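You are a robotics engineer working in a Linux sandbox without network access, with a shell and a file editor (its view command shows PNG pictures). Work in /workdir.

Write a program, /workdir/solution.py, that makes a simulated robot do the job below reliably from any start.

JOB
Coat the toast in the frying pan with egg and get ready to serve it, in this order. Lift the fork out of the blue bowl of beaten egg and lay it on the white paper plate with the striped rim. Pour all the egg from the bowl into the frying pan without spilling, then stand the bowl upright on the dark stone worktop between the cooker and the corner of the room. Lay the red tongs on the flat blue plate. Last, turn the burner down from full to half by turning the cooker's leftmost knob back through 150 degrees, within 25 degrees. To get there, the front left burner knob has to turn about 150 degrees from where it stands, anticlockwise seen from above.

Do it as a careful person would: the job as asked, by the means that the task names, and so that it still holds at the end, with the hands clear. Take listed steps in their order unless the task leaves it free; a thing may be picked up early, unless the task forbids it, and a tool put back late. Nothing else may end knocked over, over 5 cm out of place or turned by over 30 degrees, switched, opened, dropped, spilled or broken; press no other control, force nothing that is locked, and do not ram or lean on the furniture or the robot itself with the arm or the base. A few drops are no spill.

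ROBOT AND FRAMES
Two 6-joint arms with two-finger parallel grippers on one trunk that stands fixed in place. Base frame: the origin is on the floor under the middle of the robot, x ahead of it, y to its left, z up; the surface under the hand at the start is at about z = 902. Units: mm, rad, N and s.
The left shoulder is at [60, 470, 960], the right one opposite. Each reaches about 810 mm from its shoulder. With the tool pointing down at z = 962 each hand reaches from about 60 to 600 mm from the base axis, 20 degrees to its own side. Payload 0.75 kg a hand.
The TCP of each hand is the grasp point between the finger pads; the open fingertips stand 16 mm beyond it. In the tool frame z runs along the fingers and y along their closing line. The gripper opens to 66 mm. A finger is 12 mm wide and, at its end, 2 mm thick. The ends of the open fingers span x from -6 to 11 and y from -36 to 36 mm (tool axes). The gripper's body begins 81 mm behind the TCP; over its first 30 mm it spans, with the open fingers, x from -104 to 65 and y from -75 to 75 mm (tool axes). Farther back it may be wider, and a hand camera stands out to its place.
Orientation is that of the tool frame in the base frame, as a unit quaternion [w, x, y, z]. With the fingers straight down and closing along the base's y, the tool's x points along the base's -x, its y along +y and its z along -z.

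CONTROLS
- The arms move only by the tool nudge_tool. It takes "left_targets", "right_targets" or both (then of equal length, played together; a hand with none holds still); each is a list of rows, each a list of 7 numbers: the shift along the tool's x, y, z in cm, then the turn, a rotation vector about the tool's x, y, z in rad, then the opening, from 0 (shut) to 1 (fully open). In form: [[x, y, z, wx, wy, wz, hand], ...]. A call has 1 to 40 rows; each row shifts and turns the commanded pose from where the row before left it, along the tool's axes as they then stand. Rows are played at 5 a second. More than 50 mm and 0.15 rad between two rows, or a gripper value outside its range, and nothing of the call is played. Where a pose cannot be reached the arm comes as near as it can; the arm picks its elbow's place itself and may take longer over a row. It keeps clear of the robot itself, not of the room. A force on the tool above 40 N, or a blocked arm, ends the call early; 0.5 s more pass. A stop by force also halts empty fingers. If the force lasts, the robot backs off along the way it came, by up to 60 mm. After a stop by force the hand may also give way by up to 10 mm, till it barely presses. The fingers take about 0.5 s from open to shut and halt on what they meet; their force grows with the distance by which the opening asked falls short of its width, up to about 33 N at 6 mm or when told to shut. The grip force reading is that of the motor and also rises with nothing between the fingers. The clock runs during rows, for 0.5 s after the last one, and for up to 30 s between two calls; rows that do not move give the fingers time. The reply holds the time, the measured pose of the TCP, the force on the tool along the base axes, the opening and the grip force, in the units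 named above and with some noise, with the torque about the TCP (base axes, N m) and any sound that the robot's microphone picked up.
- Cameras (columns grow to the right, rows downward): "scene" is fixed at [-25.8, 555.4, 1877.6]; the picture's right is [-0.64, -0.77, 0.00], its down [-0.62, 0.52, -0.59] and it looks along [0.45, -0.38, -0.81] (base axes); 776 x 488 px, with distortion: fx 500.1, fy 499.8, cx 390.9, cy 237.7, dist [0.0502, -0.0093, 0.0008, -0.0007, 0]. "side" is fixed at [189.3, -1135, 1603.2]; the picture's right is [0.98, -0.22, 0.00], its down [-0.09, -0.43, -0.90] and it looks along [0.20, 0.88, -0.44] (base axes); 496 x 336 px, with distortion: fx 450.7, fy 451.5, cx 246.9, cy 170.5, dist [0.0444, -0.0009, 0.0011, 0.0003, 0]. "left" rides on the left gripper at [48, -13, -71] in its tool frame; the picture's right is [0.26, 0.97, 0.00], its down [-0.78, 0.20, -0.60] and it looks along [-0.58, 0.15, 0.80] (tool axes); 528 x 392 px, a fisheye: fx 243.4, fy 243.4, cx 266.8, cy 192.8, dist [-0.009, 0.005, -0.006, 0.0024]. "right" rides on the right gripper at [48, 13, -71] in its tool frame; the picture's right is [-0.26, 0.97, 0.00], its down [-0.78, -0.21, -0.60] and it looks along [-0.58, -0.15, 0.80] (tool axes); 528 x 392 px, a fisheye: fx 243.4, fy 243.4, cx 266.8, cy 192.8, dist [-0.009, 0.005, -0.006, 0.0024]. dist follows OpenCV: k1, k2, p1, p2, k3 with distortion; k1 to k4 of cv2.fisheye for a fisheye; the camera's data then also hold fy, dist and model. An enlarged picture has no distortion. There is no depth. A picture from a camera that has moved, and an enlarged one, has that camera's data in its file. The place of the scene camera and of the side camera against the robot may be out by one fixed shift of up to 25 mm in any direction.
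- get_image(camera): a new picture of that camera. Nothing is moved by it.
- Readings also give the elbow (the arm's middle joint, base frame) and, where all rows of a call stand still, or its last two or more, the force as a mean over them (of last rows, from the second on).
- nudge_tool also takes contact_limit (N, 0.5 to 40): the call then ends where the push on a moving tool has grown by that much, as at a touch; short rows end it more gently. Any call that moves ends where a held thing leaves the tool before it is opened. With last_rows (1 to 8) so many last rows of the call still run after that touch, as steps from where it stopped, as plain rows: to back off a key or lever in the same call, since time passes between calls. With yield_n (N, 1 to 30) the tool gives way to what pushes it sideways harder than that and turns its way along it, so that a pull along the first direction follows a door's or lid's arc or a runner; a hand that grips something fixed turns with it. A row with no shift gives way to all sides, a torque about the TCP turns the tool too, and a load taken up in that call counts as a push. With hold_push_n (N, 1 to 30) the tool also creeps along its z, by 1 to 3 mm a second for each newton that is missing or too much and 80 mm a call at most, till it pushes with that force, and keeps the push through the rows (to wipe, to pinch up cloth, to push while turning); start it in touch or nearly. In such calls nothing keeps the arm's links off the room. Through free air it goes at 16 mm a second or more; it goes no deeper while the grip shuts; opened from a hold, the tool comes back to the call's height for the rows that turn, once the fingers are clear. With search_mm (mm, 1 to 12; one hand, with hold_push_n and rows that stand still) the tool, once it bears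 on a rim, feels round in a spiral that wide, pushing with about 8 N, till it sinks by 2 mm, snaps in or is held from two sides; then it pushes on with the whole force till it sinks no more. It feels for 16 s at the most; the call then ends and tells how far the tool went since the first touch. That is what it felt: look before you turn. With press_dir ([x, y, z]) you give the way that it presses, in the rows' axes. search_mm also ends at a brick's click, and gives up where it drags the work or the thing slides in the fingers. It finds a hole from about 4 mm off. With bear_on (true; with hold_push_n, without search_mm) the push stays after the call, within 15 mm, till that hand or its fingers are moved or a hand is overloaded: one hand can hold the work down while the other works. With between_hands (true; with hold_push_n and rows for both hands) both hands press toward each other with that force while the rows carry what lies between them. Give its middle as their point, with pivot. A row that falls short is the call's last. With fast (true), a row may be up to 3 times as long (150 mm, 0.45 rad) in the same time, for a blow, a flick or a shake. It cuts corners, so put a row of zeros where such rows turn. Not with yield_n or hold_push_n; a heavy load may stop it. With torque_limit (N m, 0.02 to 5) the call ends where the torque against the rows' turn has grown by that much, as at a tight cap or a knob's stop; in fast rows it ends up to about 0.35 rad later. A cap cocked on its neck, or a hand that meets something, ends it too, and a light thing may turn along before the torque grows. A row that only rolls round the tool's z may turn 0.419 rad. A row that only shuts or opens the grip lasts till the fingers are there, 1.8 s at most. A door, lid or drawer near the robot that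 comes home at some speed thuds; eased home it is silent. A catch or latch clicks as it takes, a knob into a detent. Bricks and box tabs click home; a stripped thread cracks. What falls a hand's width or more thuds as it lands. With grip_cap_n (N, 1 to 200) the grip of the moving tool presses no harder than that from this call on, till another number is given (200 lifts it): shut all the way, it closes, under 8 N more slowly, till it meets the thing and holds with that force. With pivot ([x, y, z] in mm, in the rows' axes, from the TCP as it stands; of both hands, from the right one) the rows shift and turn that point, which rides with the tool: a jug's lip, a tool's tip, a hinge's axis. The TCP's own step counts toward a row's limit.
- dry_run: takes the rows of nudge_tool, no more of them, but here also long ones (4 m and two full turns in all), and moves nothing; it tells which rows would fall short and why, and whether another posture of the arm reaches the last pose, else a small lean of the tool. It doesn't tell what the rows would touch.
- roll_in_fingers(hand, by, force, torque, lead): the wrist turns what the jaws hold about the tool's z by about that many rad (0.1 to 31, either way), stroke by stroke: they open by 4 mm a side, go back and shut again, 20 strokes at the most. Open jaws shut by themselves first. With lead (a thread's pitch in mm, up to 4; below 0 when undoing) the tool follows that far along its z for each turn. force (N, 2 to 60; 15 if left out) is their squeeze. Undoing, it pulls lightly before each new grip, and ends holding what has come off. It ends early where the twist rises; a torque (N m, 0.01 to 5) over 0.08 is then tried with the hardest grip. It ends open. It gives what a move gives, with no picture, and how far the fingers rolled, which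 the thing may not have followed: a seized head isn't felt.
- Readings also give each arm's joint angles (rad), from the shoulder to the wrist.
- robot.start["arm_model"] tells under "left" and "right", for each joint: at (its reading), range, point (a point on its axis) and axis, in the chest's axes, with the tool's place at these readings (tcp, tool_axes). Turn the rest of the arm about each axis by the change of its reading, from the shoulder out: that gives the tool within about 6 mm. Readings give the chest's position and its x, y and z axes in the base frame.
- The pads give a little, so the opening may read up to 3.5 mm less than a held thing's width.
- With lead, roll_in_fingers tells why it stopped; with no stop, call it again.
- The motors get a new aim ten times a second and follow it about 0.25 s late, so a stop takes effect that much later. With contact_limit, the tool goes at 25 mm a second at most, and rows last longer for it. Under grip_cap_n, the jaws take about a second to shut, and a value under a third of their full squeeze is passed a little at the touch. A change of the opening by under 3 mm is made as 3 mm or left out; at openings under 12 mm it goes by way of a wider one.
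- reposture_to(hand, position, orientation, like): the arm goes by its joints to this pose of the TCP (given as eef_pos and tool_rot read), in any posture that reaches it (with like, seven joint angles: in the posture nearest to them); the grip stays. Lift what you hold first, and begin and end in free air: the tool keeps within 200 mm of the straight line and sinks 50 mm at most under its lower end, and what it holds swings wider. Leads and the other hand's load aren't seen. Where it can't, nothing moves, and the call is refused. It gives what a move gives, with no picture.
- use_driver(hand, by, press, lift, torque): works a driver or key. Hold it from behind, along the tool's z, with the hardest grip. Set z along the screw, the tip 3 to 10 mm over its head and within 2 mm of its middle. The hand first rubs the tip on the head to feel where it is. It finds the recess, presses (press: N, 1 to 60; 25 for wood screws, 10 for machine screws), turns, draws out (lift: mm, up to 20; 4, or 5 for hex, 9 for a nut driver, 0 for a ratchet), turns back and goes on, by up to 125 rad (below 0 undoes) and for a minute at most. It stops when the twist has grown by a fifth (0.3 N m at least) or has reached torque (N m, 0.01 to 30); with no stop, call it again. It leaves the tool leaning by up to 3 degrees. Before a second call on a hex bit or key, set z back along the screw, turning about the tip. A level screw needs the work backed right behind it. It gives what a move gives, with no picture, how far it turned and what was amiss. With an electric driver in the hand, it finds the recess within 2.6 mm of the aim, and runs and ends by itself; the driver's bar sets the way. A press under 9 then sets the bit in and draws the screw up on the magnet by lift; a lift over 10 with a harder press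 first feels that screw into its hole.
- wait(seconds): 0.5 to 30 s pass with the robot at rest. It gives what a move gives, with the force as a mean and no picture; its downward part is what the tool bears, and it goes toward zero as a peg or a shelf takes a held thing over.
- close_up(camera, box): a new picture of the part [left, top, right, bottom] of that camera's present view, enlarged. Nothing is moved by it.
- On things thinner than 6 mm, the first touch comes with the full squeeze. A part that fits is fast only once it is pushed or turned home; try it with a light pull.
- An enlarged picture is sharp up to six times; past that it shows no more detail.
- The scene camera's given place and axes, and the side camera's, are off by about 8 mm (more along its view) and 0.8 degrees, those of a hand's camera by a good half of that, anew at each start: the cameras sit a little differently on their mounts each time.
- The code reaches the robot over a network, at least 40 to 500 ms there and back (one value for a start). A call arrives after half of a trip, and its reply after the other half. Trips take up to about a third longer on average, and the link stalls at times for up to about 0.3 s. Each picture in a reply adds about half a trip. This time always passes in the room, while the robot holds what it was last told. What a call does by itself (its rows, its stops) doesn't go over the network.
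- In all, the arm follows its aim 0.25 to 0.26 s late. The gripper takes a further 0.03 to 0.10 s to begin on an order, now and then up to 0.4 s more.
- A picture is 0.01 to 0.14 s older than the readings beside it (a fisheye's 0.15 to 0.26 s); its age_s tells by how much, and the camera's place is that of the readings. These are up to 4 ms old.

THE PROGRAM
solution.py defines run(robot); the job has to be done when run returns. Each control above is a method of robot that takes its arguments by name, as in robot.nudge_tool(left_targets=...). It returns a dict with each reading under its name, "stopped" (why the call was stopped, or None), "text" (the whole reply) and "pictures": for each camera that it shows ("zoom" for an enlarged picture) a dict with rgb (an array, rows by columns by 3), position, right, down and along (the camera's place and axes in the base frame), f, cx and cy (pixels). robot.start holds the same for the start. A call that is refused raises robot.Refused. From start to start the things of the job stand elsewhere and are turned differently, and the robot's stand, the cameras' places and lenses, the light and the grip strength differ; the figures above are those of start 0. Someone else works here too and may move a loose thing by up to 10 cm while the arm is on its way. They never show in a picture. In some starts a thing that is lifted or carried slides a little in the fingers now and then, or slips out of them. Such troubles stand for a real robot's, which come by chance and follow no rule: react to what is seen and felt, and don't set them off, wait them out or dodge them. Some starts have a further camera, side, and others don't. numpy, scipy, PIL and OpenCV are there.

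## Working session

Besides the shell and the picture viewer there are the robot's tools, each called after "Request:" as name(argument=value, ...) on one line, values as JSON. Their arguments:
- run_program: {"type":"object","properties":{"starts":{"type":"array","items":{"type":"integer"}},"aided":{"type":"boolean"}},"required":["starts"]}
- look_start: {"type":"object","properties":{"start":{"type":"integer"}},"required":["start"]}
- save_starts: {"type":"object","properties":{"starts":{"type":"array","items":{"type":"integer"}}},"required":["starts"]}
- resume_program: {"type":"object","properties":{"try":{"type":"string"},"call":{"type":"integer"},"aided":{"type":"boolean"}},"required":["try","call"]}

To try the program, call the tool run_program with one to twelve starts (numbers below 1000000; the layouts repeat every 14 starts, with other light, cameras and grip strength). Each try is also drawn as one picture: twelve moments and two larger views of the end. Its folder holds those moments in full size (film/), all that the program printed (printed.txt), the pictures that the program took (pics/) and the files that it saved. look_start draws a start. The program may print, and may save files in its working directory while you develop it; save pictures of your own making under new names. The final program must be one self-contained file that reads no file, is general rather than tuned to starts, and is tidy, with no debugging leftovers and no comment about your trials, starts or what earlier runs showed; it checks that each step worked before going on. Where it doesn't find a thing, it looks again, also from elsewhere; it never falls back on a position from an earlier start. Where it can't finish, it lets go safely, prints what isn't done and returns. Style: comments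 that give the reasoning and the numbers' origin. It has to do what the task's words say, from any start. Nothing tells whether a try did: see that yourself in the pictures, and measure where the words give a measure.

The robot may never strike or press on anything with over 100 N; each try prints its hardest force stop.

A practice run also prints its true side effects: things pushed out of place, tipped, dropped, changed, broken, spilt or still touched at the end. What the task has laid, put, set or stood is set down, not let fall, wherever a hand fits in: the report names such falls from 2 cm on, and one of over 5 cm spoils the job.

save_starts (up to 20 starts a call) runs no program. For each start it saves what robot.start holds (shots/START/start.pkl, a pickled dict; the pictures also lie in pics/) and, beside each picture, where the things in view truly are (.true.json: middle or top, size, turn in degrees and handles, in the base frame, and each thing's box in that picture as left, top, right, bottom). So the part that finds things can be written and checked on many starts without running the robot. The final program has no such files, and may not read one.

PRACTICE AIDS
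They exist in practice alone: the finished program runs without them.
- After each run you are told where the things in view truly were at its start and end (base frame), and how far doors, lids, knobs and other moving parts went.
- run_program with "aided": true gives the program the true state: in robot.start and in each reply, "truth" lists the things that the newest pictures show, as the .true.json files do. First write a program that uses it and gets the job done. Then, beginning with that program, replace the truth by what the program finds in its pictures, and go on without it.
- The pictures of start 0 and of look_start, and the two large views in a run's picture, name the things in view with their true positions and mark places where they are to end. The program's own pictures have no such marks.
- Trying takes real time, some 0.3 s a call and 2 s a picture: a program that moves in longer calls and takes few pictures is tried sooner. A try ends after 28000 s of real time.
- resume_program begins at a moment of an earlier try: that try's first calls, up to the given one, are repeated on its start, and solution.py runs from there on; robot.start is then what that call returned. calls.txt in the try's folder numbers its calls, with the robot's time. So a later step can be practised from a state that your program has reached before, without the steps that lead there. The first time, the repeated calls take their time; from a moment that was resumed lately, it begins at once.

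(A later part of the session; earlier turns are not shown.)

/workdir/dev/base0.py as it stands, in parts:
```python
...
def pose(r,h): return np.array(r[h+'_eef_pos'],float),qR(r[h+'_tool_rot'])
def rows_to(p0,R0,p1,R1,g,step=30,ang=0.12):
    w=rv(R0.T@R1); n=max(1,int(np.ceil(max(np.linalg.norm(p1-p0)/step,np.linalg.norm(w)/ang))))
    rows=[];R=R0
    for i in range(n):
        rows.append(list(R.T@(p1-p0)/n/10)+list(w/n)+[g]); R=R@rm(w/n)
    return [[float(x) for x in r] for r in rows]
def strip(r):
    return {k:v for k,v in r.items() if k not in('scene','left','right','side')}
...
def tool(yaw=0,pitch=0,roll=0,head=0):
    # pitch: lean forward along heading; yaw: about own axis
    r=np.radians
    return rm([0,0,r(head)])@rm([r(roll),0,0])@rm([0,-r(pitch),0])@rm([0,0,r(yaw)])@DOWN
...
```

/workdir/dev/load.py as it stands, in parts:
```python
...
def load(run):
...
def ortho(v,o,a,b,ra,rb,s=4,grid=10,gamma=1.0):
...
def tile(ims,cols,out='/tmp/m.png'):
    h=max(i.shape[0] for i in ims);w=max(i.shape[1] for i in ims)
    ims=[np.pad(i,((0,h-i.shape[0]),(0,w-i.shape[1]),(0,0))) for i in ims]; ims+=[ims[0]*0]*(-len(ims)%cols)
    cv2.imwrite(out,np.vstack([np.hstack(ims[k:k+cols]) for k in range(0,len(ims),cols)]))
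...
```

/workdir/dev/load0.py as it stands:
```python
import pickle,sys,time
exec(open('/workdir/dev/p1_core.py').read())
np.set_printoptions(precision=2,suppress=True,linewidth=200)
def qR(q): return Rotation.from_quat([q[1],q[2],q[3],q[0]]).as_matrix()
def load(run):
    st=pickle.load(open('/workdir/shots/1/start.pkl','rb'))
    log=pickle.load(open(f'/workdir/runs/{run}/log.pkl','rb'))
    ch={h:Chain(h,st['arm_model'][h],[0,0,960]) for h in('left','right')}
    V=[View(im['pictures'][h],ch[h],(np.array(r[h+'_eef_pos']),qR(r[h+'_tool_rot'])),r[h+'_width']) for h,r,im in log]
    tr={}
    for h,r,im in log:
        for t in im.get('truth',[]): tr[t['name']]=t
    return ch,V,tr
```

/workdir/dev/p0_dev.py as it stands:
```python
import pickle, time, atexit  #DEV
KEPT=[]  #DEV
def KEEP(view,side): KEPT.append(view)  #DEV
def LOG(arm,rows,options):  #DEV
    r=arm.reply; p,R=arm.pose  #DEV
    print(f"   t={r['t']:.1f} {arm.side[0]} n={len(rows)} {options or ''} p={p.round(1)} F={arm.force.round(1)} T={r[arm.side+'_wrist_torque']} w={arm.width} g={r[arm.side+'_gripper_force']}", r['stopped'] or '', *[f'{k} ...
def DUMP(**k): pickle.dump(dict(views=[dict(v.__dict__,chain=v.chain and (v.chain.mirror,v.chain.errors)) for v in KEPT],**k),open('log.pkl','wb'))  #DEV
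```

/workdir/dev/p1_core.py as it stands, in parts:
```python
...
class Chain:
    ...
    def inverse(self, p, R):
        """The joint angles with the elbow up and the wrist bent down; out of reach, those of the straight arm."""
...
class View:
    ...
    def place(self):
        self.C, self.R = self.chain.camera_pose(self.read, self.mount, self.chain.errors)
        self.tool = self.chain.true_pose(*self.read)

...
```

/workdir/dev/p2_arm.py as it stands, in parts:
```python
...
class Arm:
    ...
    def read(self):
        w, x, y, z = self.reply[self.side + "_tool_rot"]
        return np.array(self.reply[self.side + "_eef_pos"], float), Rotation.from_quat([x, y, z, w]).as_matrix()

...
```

View /tmp/m.png

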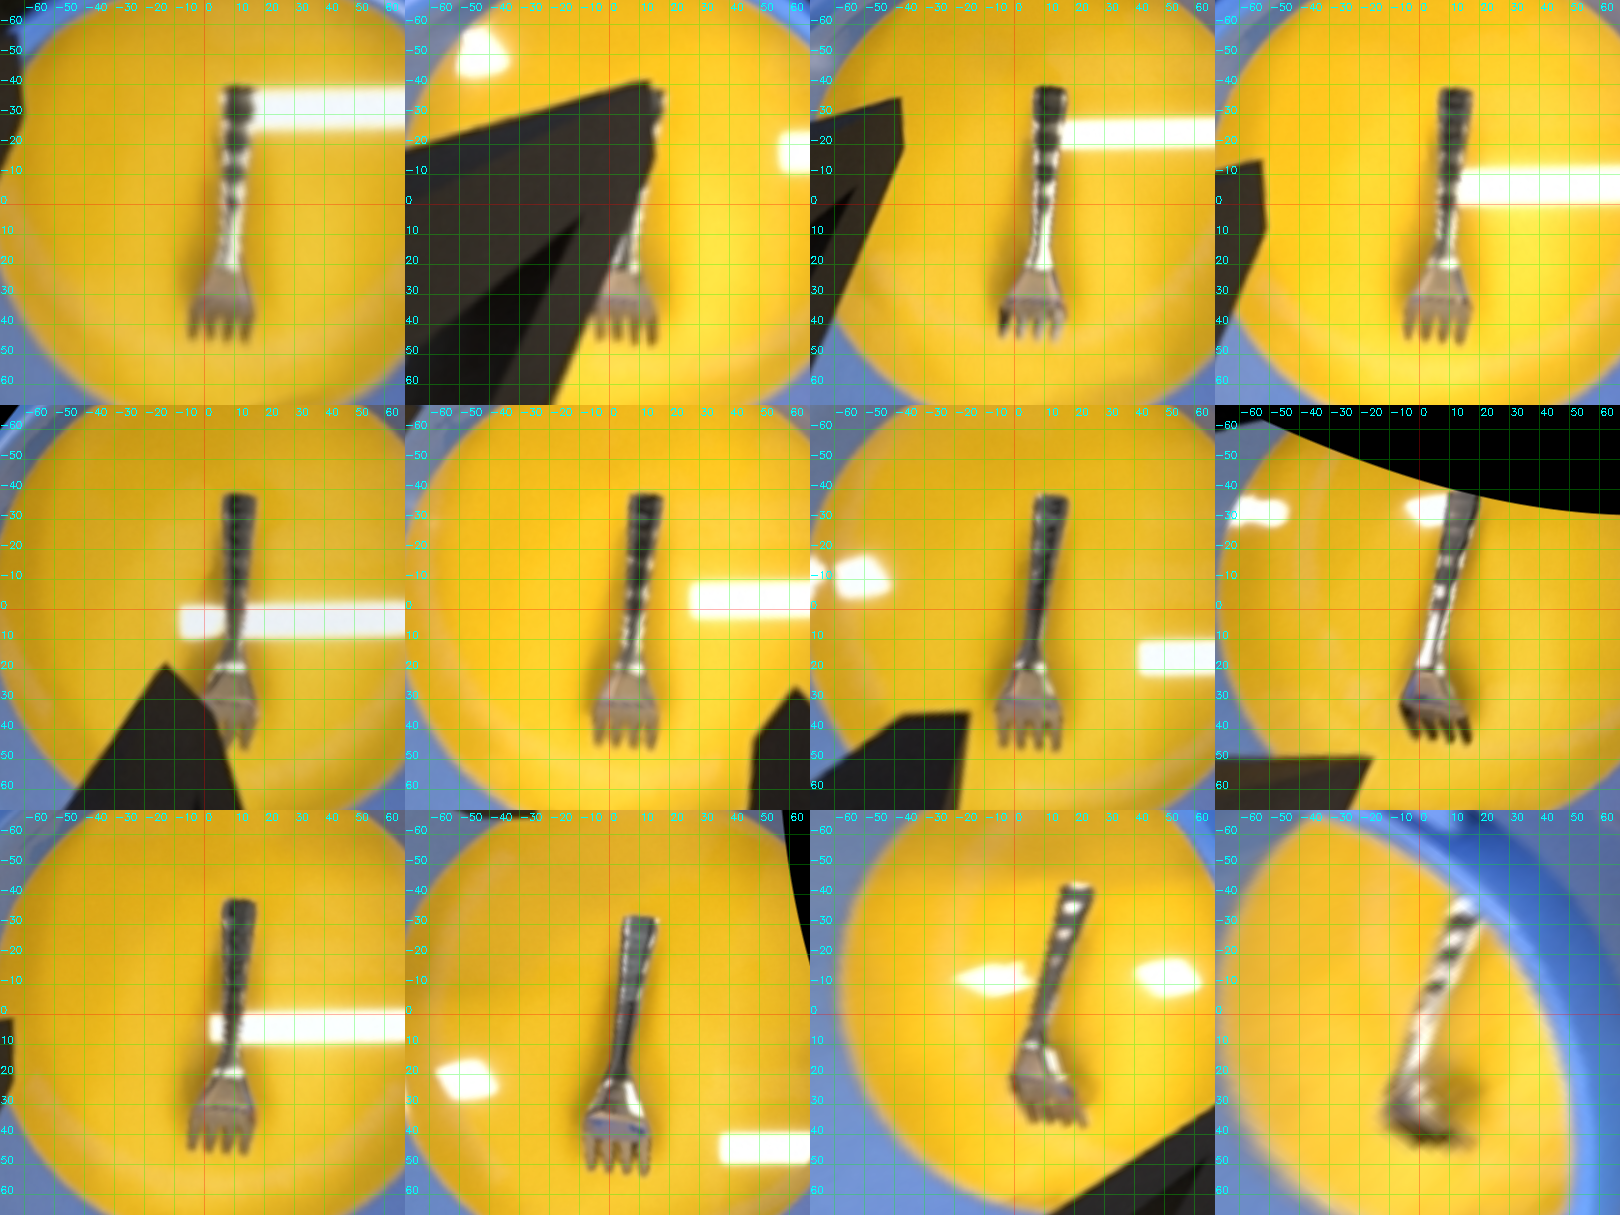

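```bash
cd /workdir; cat > dev/poses.py <<'E'
LP=[((400,280,1150),(0,0,0,0)),((460,266,1100),(0,0,0,0)),((440,200,1100),(-20,0,0,0)),((480,380,1080),(0,0,0,0))]
LP+=[((500,380,1060),(y,0,0,0)) for y in (-25,-50,-75,-90,-110)]
LP+=[((565,266,1040),(-90,0,0,0)),((528,370,1030),(-90,0,0,0)),((460,380,1100),(-90,0,0,0)),((460,380,1100),(-60,20,0,0)),((460,380,1100),(-30,20,0,0)),((460,380,1100),(-30,-12,0,0))]
LP+=[((565,266,1040),(-45,0,0,0)),((565,266,1040),(0,0,0,0)),((540,266,1040),(0,0,0,0)),((500,300,1060),(30,0,0,0)),((450,300,1080),(60,0,0,0)),((450,300,1080),(90,0,0,0)),((400,350,1100),(90,10,0,0)),((400,350,1100),(45,10,20,0)),((400,350,1100),(0,10,30,0)),((400,350,1100),(0,10,-30,0)),((330,400,1100),(0,0,0,0)),((330,400,1100),(-45,0,0,0))]
RP=[]
E
cat dev/base0.py dev/poses.py > solution.py; cat >> solution.py <<'E'
def run(robot):
    log=[]
    for h,PP in(('left',LP),('right',RP)):
        p,R=pose(robot.start,h)
        for p1,a in PP:
            p1=np.array(p1,float);R1=tool(*a)
            r=robot.nudge_tool(**{h+'_targets':rows_to(p,R,p1,R1,1.0)+[[0,0,0,0,0,0,1.]]*3}); p,R=p1,R1
            im=robot.get_image(camera=h)
            log.append((h,strip(r),strip(im)))
    pickle.dump(log,open('log.pkl','wb'))
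E
```

```text
(no output)
```

Request:
run_program(starts=[3])

```text
start 3: the program ran to its end; ended at 60 s after 54 calls; force stops 0; side effects: none; picture: runs/006_start3/film.png
truly, at the start (base frame, mm): salad fork middle [564.0, 267.0, 930.0], turned -6.0 degrees; paper plate middle [536.0, 539.0, 923.0], turned 93.0 degrees; plastic bowl middle [565.0, 266.0, 943.0], turned -16.0 degrees; frying pan middle [516.0, 25.0, 955.0], turned 155.0 degrees; corner worktop top [700.0, 410.0, 914.0], turned -90.0 degrees; tongs middle [465.0, -285.0, 929.0], turned -90.0 degrees; side plate middle [608.0, -330.0, 924.0], turned -93.0 degrees; front left burner knob middle [350.0, 52.0, 901.0], turned to 300.0 degrees (shut 0.0, open 300.0); rear right burner knob middle [350.0, -443.0, 901.0], turned to 0.0 degrees (shut 0.0, open 300.0); front right burner knob middle [350.0, -532.0, 901.0], turned to 0.0 degrees (shut 0.0, open 300.0); oven dial middle [339.0, -335.0, 899.0], turned to 0.0 degrees (shut 0.0, open 280.0); rear left burner knob middle [350.0, -37.0, 901.0], turned to 0.0 degrees (shut 0.0, open 300.0)
truly, at the end (base frame, mm): salad fork middle [564.0, 267.0, 930.0], turned -6.0 degrees; paper plate middle [536.0, 539.0, 923.0], turned 93.0 degrees; plastic bowl middle [565.0, 266.0, 943.0], turned -16.0 degrees; frying pan middle [516.0, 25.0, 955.0], turned 155.0 degrees; corner worktop top [700.0, 410.0, 914.0], turned -90.0 degrees; tongs middle [465.0, -285.0, 929.0], turned -90.0 degrees; side plate middle [608.0, -330.0, 924.0], turned -93.0 degrees; front left burner knob middle [350.0, 52.0, 901.0], turned to 300.0 degrees (shut 0.0, open 300.0); rear right burner knob middle [350.0, -443.0, 901.0],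 turned to 0.0 degrees (shut 0.0, open 300.0); front right burner knob middle [350.0, -532.0, 901.0], turned to 0.0 degrees (shut 0.0, open 300.0); oven dial middle [339.0, -335.0, 899.0], turned to 0.0 degrees (shut 0.0, open 280.0); butter pat middle [556.0, 513.0, 921.0]; coffee maker lid middle [364.0, 744.0, 1143.0], turned to -0.0 degrees (shut 0.0, open 95.0); steel carafe middle [376.0, 734.0, 980.0], turned -32.0 degrees; coffee maker middle [356.0, 785.0, 1026.0], turned 10.0 degrees; pink cloth middle [369.0, 774.0, 915.0], its own corners [[262.0, 859.0, 916.0], [283.0, 676.0, 915.0], [463.0, 694.0, 917.0], [443.0, 877.0, 916.0]], 100% lying open
truly, parts that move: front left burner knob turns from 0 (shut) to 300 (open) degrees: 300 at the start, 300 to 300 on the way, 300 at the end; rear right burner knob turns from 0 (shut) to 300 (open) degrees: 0 at the start, 0 to 0 on the way, 0 at the end; front right burner knob turns from 0 (shut) to 300 (open) degrees: 0 at the start, 0 to 0 on the way, 0 at the end; oven dial turns from 0 (shut) to 280 (open) degrees: 0 at the start, 0 to 0 on the way, 0 at the end; rear left burner knob turns from 0 (shut) to 300 (open) degrees: 0 at the start, 0 to 0 on the way, 0 at the end; coffee maker switch slides from 0 (shut) to 16 (open) mm: 0 at the start, 0 to 0 on the way, 0 at the end; coffee maker lid turns from 0 (shut) to 95 (open) degrees: -0 at the start, -0 to -0 on the way, -0 at the end
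```

```bash
cd /workdir; python3 dev/sfm.py 006_start3 | cut -c1-150; cat > /tmp/a.py <<'E'
exec(open('/workdir/dev/load.py').read())
exec(open('/workdir/dev/load0.py').read())
ch,V,tr=load('006_start3')
c=pickle.load(open('/workdir/runs/004_start3/cal.pkl','rb'))
for h in c: ch[h].errors=c[h]
for v in V: v.place()
ims=[]
for i,v in enumerate(V):
    ims.append(ortho(v,[564,267,932],[0,1,0],[1,0,0],(-40,50),(-55,65),s=2.5)); print(i,v.C,np.degrees(ch['left'].inverse(*v.read)))
tile(ims,7)
E
python3 /tmp/a.py
```

```text
936 4817 0.2205301704365187 0.8681752127880423
0 l 219 [ 351.2  269.7 1226.5] dC [-3.3  5.6  2.7] dR [ 0.7 -0.3  1.8] tool [-0.7 -0.3 -1.8]
1 l 220 [ 411.   254.9 1173.3] dC [-0.3  2.2  2.4] dR [ 0.7 -0.3  1.7] tool [-0.7 -0.3 -1.7]
2 l 105 [ 391.2  207.8 1173.4] dC [-0.2 -1.4  3.3] dR [ 0.7 -0.4  1.7] tool [-0.8 -0.2 -1.7]
3 l 267 [ 437.3  369.2 1141.9] dC [ 2.6  4.  -0.4] dR [0.6 0.3 1.5] tool [-0.5  0.2 -1.5]
4 l 226 [ 449.   390.9 1131.8] dC [4.9 0.2 0. ] dR [0.5 0.3 1.4] tool [-0.3  0.5 -1.4]
5 l 200 [ 458.7  410.4 1130.8] dC [ 5.3 -3.4  0. ] dR [0.5 0.4 1.4] tool [-0.   0.6 -1.4]
6 l 176 [ 474.7  424.9 1130.5] dC [ 4.  -6.8  0.1] dR [0.6 0.5 1.4] tool [ 0.3  0.7 -1.4]
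7 l 129 [ 486.4  429.8 1130.4] dC [ 2.5 -8.5  0.3] dR [0.7 0.4 1.4] tool [ 0.4  0.7 -1.4]
8 l 99 [ 504.2  431.5 1130.3] dC [  0.  -10.2   0.4] dR [0.7 0.5 1.4] tool [ 0.7  0.5 -1.4]
9 l 32 [ 547.9  325.1 1114. ] dC [ -0.9 -10.7  -8. ] dR [1.6 2.3 1.6] tool [ 2.3  1.6 -1.7]
10 l 80 [ 519.2  426.2 1088.6] dC [  4.3 -10.   -0.8] dR [0.7 0.5 1.3] tool [ 0.5  0.7 -1.3]
11 l 173 [ 451.7  439.9 1162. ] dC [ 0.3 -6.8  0.3] dR [0.7 0.4 1.5] tool [ 0.4  0.6 -1.5]
12 l 154 [ 404.8  429.  1148.7] dC [ 3.6 -2.3  1.1] dR [-0.3  0.3  1.3] tool [ 0.2  0.3 -1.4]
13 l 211 [ 391.6  407.2 1144.2] dC [4.1 1.7 1.1] dR [-0.3  0.3  1.3] tool [ 0.   0.3 -1.3]
14 l 202 [ 423.2  406.9 1179.1] dC [ 2.5  0.5 -0.2] dR [1.  0.4 1.5] tool [-0.4  0.7 -1.7]
15 l 72 [ 516.8  300.8 1109.6] dC [ 3.1 -7.3 -6.2] dR [1.3 1.6 1.9] tool [ 0.3  2.  -1.9]
16 l 111 [ 513.   262.9 1104.2] dC [ 0.8 -0.8  0.1] dR [ 0.5 -0.   1.9] tool [-0.5 -0.  -1.9]
17 l 108 [ 491.4  263.1 1099.1] dC [ 5.6 -2.  11.3] dR [-0.2 -2.2  1.6] tool [ 0.2 -2.2 -1.6]
18 l 171 [ 463.5  275.3 1120.6] dC [-0.6  4.2  0.4] dR [ 0.7 -0.1  1.4] tool [-0.5 -0.4 -1.5]
19 l 211 [ 436.7  264.  1142.7] dC [-7.2  6.3 -0.5] dR [ 0.8 -0.3  1.4] tool [-0.2 -0.8 -1.5]
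20 l 159 [ 461.6  263.2 1142.2] dC [-10.8   4.4  -0.1] dR [ 0.9 -0.2  1.5] tool [ 0.2 -0.9 -1.5]
21 l 171 [ 398.7  313.3 1167.9] dC [-11.9   7.7  -3. ] dR [ 0.4 -0.1  1.6] tool [ 0.1 -0.6 -1.5]
22 l 132 [ 356.8  302.1 1151. ] dC [-4.9 10.   2.9] dR [ 0.3 -1.3  2. ] tool [-0.1 -1.  -2.2]
23 l 225 [ 334.   323.7 1150.9] dC [0.1 6.4 4.9] dR [ 0.2 -1.9  2. ] tool [-0.7 -0.7 -2.6]
24 l 123 [ 340.6  385.6 1156.6] dC [-0.6  4.  -5.2] dR [-0.2  1.5 -0.1] tool [ 0.1  1.4 -0.7]
25 l 127 [ 283.5  403.7 1169.7] dC [-2.4  9.5 -3.9] dR [0.4 0.3 1.4] tool [-0.4  0.3 -1.4]
26 l 79 [ 288.3  441.2 1169. ] dC [-0.5  3.6 -3.2] dR [0.4 0.5 1.4] tool [ 0.   0.6 -1.4]
0 [ 358.12  282.1  1223.01] [ 28.89   9.22  59.75   0.26 110.77  29.1 ]
1 [ 418.1   267.8  1169.93] [ 26.86  19.91  54.85   0.27 105.49  27.04]
2 [ 400.55  217.73 1170.45] [ 35.02  24.55  47.37   0.17 107.87  15.38]
3 [ 442.27  381.41 1138.65] [11.61 16.1  67.01  0.62 98.75 11.58]
4 [ 455.17  399.21 1129.1 ] [ 11.27  18.07  65.8    0.67  96.94 -13.72]
5 [ 464.23  414.64 1128.44] [ 11.23  18.17  65.7    0.76  96.43 -38.48]
6 [ 477.89  425.7  1128.2 ] [ 11.22  18.17  65.69   0.78  96.39 -63.49]
7 [ 487.58  429.13 1128.01] [ 11.18  18.15  65.69   0.86  96.32 -78.33]
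8 [ 502.12  429.77 1127.63] [ 11.21  18.31  65.47   0.74  96.45 -98.66]
9 [ 549.97  325.29 1112.2 ] [ 21.03  47.91  17.29   0.72 114.47 -69.81]
10 [ 520.28  425.66 1086.26] [ 10.88  25.74  62.04   0.83  94.04 -80.29]
11 [ 452.24  438.75 1159.47] [ 10.84  11.19  69.76   0.79 100.15 -80.32]
12 [ 410.69  431.35 1147.51] [ 12.59  -2.71  89.11  -3.11  75.43 -48.24]
13 [ 398.94  414.34 1143.16] [ 12.65  -2.92  89.48  -3.21  75.07 -18.53]
14 [ 427.89  413.34 1175.67] [ 10.03  18.29  58.6    2.54 114.73 -20.4 ]
15 [ 523.83  306.45 1107.61] [ 21.28  47.45  19.36   0.48 113.66 -24.68]
16 [ 519.66  275.81 1101.4 ] [ 21.26  48.72  18.09   0.67 114.18  19.92]
17 [ 498.3   276.17 1095.97] [ 22.05  36.91  41.27   0.75 103.38  20.72]
18 [ 466.63  291.75 1116.63] [19.91 23.3  59.96  0.78 98.29 48.39]
19 [ 435.14  281.81 1138.  ] [21.95 13.06 70.96  0.56 97.3  80.68]
20 [ 455.16  280.03 1137.23] [ 21.98  13.05  70.94   0.64  97.42 110.43]
21 [ 392.73  329.37 1160.89] [ 19.2   -6.3   91.15  -2.26  86.59 107.7 ]
22 [ 359.06  320.57 1151.24] [ 29.84  -2.93  88.13 -21.72  94.27  70.36]
23 [ 341.85  336.84 1153.6 ] [ 34.17   0.05  87.22 -30.18  98.84  27.26]
24 [ 345.56  393.03 1150.21] [ 1.09 -9.5  99.65 30.5  81.04  0.27]
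25 [ 288.3   414.3  1165.95] [ 11.02 -15.15  99.12   0.97  96.2    9.75]
26 [ 293.62  444.48 1166.03] [ 11.07 -15.15  99.2    0.94  96.5  -34.88]
```

View /tmp/m.png

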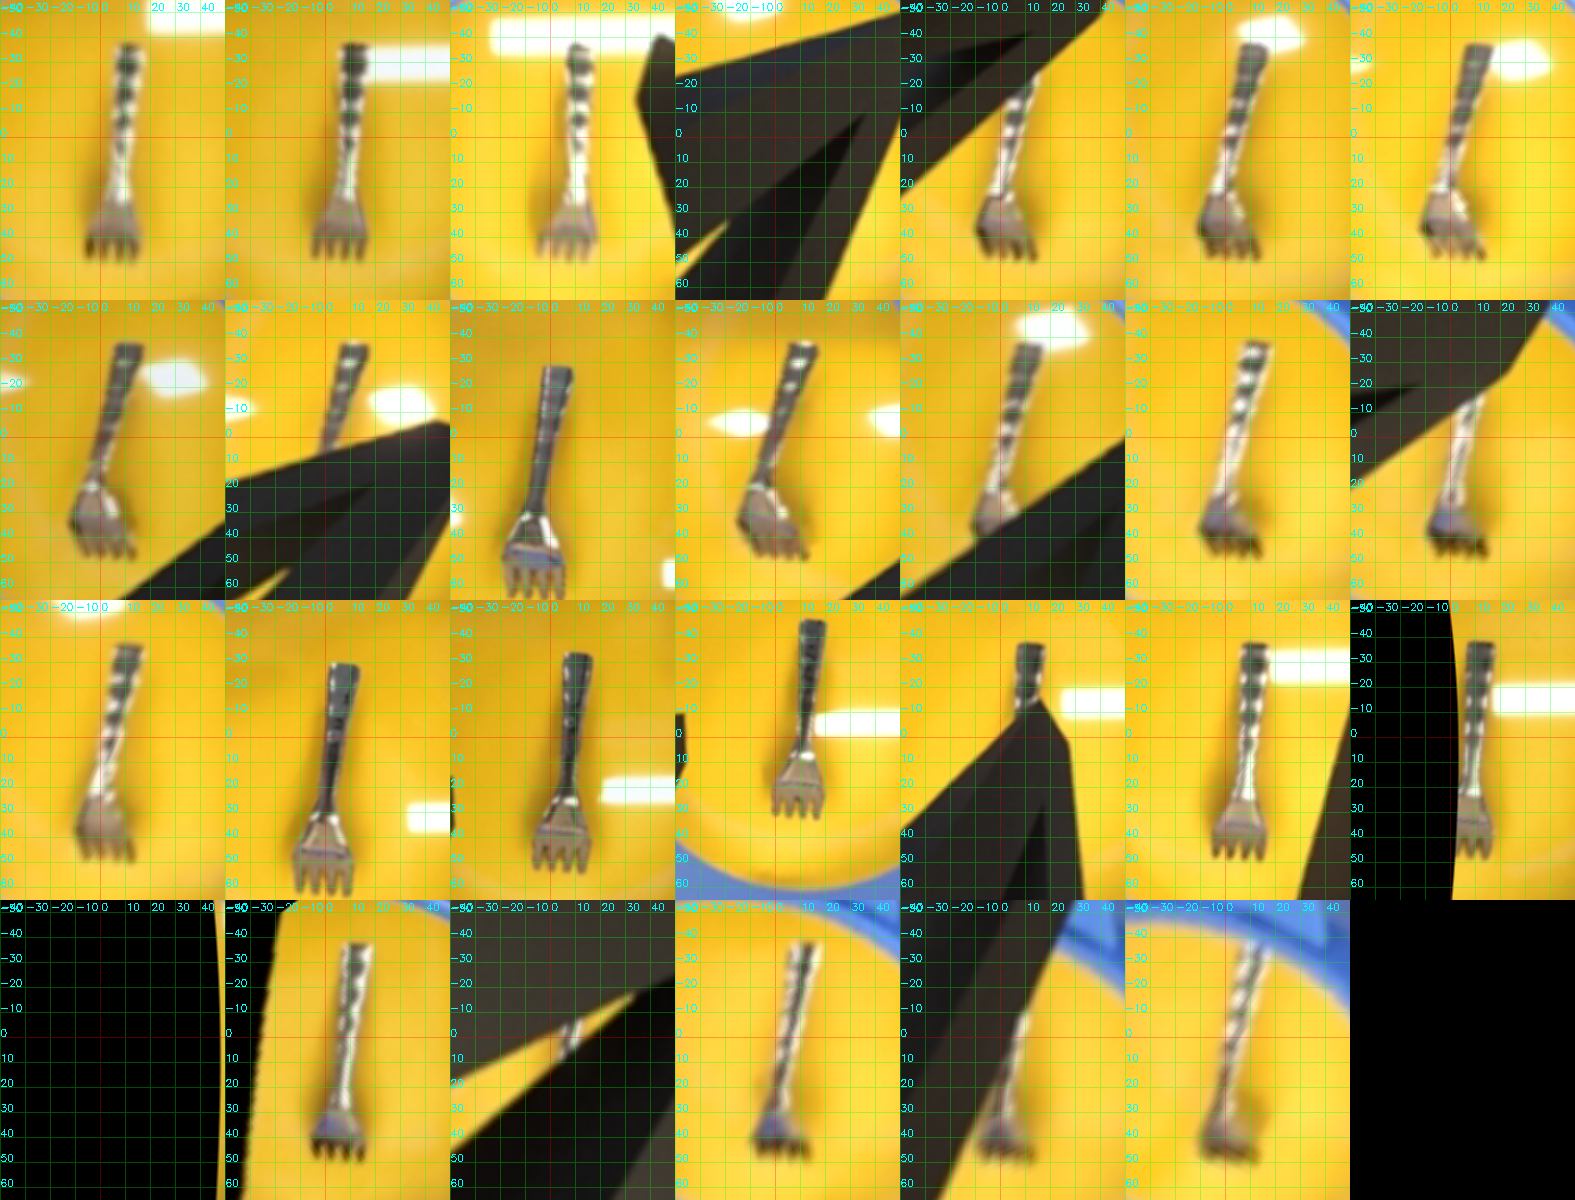

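```bash
cd /workdir; cat > dev/poses.py <<'E'
LP=[((460,266,1100),(0,0,0,0))]
LP+=[((565,266,1040),(0,0,0,0)),2,5]
LP+=[((540,266,1040),(0,0,0,0)),2,5]
LP+=[((555,266,1040),(0,0,0,0)),2]
LP+=[((520,266,1040),(0,0,0,0)),2]
LP+=[((540,266,1040),(0,0,0,0)),2]
LP+=[((500,266,1040),(0,0,0,0)),2]
LP+=[((530,266,1040),(0,0,0,0)),2]
LP+=[((460,266,1040),(0,0,0,0)),2]
E
cat dev/base0.py dev/poses.py > solution.py; cat >> solution.py <<'E'
def run(robot):
    log=[];h='left'
    p,R=pose(robot.start,h)
    for x in LP:
        if isinstance(x,int): r=robot.wait(seconds=x)
        else:
            p1,a=x;p1=np.array(p1,float);R1=tool(*a)
            r=robot.nudge_tool(**{h+'_targets':rows_to(p,R,p1,R1,1.0)+[[0,0,0,0,0,0,1.]]*3}); p,R=p1,R1
        im=robot.get_image(camera=h)
        log.append((h,strip(r),strip(im)))
    pickle.dump(log,open('log.pkl','wb'))
E
```

```text
(no output)
```

Request:
run_program(starts=[3], aided=true)

```text
start 3: the program ran to its end; ended at 48 s after 38 calls; force stops 0; side effects: none; picture: runs/007_start3/film.png
truly, at the start (base frame, mm): salad fork middle [564.0, 267.0, 930.0], turned -6.0 degrees; paper plate middle [536.0, 539.0, 923.0], turned 93.0 degrees; plastic bowl middle [565.0, 266.0, 943.0], turned -16.0 degrees; frying pan middle [516.0, 25.0, 955.0], turned 155.0 degrees; corner worktop top [700.0, 410.0, 914.0], turned -90.0 degrees; tongs middle [465.0, -285.0, 929.0], turned -90.0 degrees; side plate middle [608.0, -330.0, 924.0], turned -93.0 degrees; front left burner knob middle [350.0, 52.0, 901.0], turned to 300.0 degrees (shut 0.0, open 300.0); rear right burner knob middle [350.0, -443.0, 901.0], turned to 0.0 degrees (shut 0.0, open 300.0); front right burner knob middle [350.0, -532.0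, 901.0], turned to 0.0 degrees (shut 0.0, open 300.0); oven dial middle [339.0, -335.0, 899.0], turned to 0.0 degrees (shut 0.0, open 280.0); rear left burner knob middle [350.0, -37.0, 901.0], turned to 0.0 degrees (shut 0.0, open 300.0)
truly, at the end (base frame, mm): salad fork middle [564.0, 267.0, 930.0], turned -6.0 degrees; paper plate middle [536.0, 539.0, 923.0], turned 93.0 degrees; plastic bowl middle [565.0, 266.0, 943.0], turned -16.0 degrees; frying pan middle [516.0, 25.0, 955.0], turned 155.0 degrees; corner worktop top [700.0, 410.0, 914.0], turned -90.0 degrees; tongs middle [465.0, -285.0, 929.0], turned -90.0 degrees; side plate middle [608.0, -330.0, 924.0], turned -93.0 degrees; front left burner knob middle [350.0, 52.0, 901.0], turned to 300.0 degrees (shut 0.0, open 300.0); rear right burner knob middle [350.0, -443.0, 901.0], turned to 0.0 degrees (shut 0.0, open 300.0); front right burner knob middle [350.0, -532.0, 901.0], turned to 0.0 degrees (shut 0.0, open 300.0); oven dial middle [339.0, -335.0, 899.0], turned to 0.0 degrees (shut 0.0, open 280.0); buttered toast middle [589.0, -8.0, 926.0]; rear left burner knob middle [350.0, -37.0, 901.0], turned to 0.0 degrees (shut 0.0, open 300.0); paper napkin middle [786.0, 329.0, 915.0], its own corners [[702.0, 373.0, 914.0], [769.0, 236.0, 915.0], [769.0, 236.0, 916.0], [702.0, 373.0, 915.0]], 53% lying open; paper napkin middle [791.0, 316.0, 914.0], its own corners [[717.0, 375.0, 914.0], [757.0, 229.0, 914.0], [757.0, 229.0, 915.0], [717.0, 375.0, 915.0]], 53% lying open; coffee maker switch middle [366.0, 688.0, 1126.0], slid to 0.0 (shut 0.0, open 16.0)
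truly, parts that move: front left burner knob turns from 0 (shut) to 300 (open) degrees: 300 at the start, 300 to 300 on the way, 300 at the end; rear right burner knob turns from 0 (shut) to 300 (open) degrees: 0 at the start, 0 to 0 on the way, 0 at the end; front right burner knob turns from 0 (shut) to 300 (open) degrees: 0 at the start, 0 to 0 on the way, 0 at the end; oven dial turns from 0 (shut) to 280 (open) degrees: 0 at the start, 0 to 0 on the way, 0 at the end; rear left burner knob turns from 0 (shut) to 300 (open) degrees: 0 at the start, 0 to 0 on the way, 0 at the end; coffee maker switch slides from 0 (shut) to 16 (open) mm: 0 at the start, 0 to 0 on the way, 0 at the end
```

```bash
cd /workdir; cat > /tmp/a.py <<'E'
exec(open('/workdir/dev/load.py').read())
exec(open('/workdir/dev/load0.py').read())
ch,V,tr=load('007_start3')
log=pickle.load(open('runs/007_start3/log.pkl','rb'))
c=pickle.load(open('/workdir/runs/004_start3/cal.pkl','rb'))
for h in c: ch[h].errors=c[h]
for v in V: v.place()
ims=[]
for i,v in enumerate(V):
    r=log[i][1]
    ims.append(ortho(v,[564,267,932],[0,1,0],[1,0,0],(-30,40),(-55,65),s=2.5)); print(i,r['t'],v.read[0],v.mount[0],np.degrees(ch['left'].inverse(*v.read)),np.degrees(r['left_joint angles'])[[1,3,5]],r['left_ft_force'])
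tile(ims,10)
E
python3 /tmp/a.py
```

```text
0 3.0 [ 457.8  267.8 1101.7] [ 48.06 -12.25 -72.29] [ 26.83  19.76  54.84   0.27 105.65  27.01] [ 19.88  54.72 105.71] [-18.9, 8.3, -9.0]
1 4.6 [ 553.5  264.3 1047. ] [ 47.6  -12.36 -69.99] [ 22.52  47.76  16.62   0.32 115.13  22.77] [ 48.3   15.7  115.62] [-11.7, 4.8, -3.8]
2 7.3 [ 553.5  264.5 1045. ] [ 48.07 -12.14 -72.33] [ 22.47  49.09  14.4    0.4  116.48  22.77] [ 48.99  14.78 116.2 ] [-10.1, 3.0, -1.8]
3 12.9 [ 553.8  264.7 1045.1] [ 48.17 -12.14 -72.33] [ 22.44  50.62  11.31   0.41 118.04  22.75] [ 49.1   14.61 116.31] [-6.0, 2.2, -0.2]
4 14.5 [ 531.7  266.2 1032.7] [ 48.05 -12.35 -72.29] [ 23.2   36.26  40.99   0.45 104.06  23.3 ] [ 36.38  40.91 104.11] [29.9, -12.3, 10.1]
5 17.2 [ 530.7  266.4 1030.6] [ 48.09 -11.96 -72.46] [ 23.25  36.24  41.44   0.37 104.03  23.33] [ 36.33  41.48 103.99] [25.8, -9.8, 8.5]
6 22.8 [ 529.8  266.5 1031.2] [ 47.9  -12.51 -72.65] [ 23.24  35.91  41.9    0.48 103.86  23.35] [ 36.1   41.6  103.88] [18.5, -8.1, 4.5]
7 24.3 [ 543.1  265.6 1045.7] [ 48.14 -12.03 -72.23] [ 22.8   40.48  30.76   0.38 108.73  22.92] [ 40.51  30.88 108.58] [-29.4, 11.2, -13.4]
8 26.9 [ 543.4  265.7 1046. ] [ 48.24 -12.18 -72.11] [ 22.73  40.58  30.52   0.49 108.83  22.89] [ 40.51  30.71 108.69] [-23.1, 9.1, -11.3]
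9 28.6 [ 512.1  268.  1030.7] [ 48.24 -12.16 -72.37] [ 23.9   30.67  51.06   0.44 100.09  23.97] [30.71 51.11 99.98] [27.1, -10.9, 8.9]
10 31.2 [ 511.8  267.9 1030.9] [ 48.24 -12.06 -72.37] [ 23.93  30.61  51.12   0.44 100.08  24.  ] [30.6  51.22 99.98] [22.0, -9.4, 6.5]
11 32.7 [ 528.   266.9 1045. ] [ 48.05 -12.28 -72.41] [ 23.28  34.23  42.14   0.48 103.55  23.39] [ 34.38  42.   103.59] [-26.4, 11.1, -13.8]
12 35.4 [ 528.3  267.  1045.3] [ 48.05 -12.28 -72.41] [ 23.25  34.34  41.89   0.48 103.7   23.37] [ 34.38  41.83 103.71] [-21.0, 8.5, -9.9]
13 37.0 [ 491.9  268.  1032.4] [ 48.15 -12.21 -72.53] [24.87 25.54 59.2   0.47 96.81 24.92] [25.73 59.01 96.89] [22.4, -10.0, 8.3]
14 39.7 [ 491.6  267.9 1032.5] [ 48.15 -12.11 -72.53] [24.9  25.48 59.27  0.47 96.8  24.94] [25.61 59.07 96.89] [20.1, -8.7, 5.7]
15 41.1 [ 520.2  266.2 1046.7] [ 48.05 -12.18 -72.61] [ 23.7   32.03  45.62   0.48 102.27  23.8 ] [ 32.09  45.49 102.27] [-25.3, 11.2, -13.5]
16 43.8 [ 520.5  266.3 1047. ] [ 48.07 -12.08 -72.51] [ 23.68  32.13  45.39   0.48 102.4   23.89] [ 32.2   45.38 102.27] [-20.6, 8.7, -10.8]
17 45.6 [ 453.   267.1 1035.9] [ 48.25 -12.01 -72.51] [27.12 17.41 71.15  0.42 92.77 27.13] [17.48 70.99 92.82] [19.8, -9.8, 6.6]
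18 48.3 [ 452.6  267.  1036. ] [ 48.25 -11.91 -72.51] [27.15 17.34 71.23  0.42 92.75 27.17] [17.42 71.22 92.82] [15.5, -7.4, 5.3]
```

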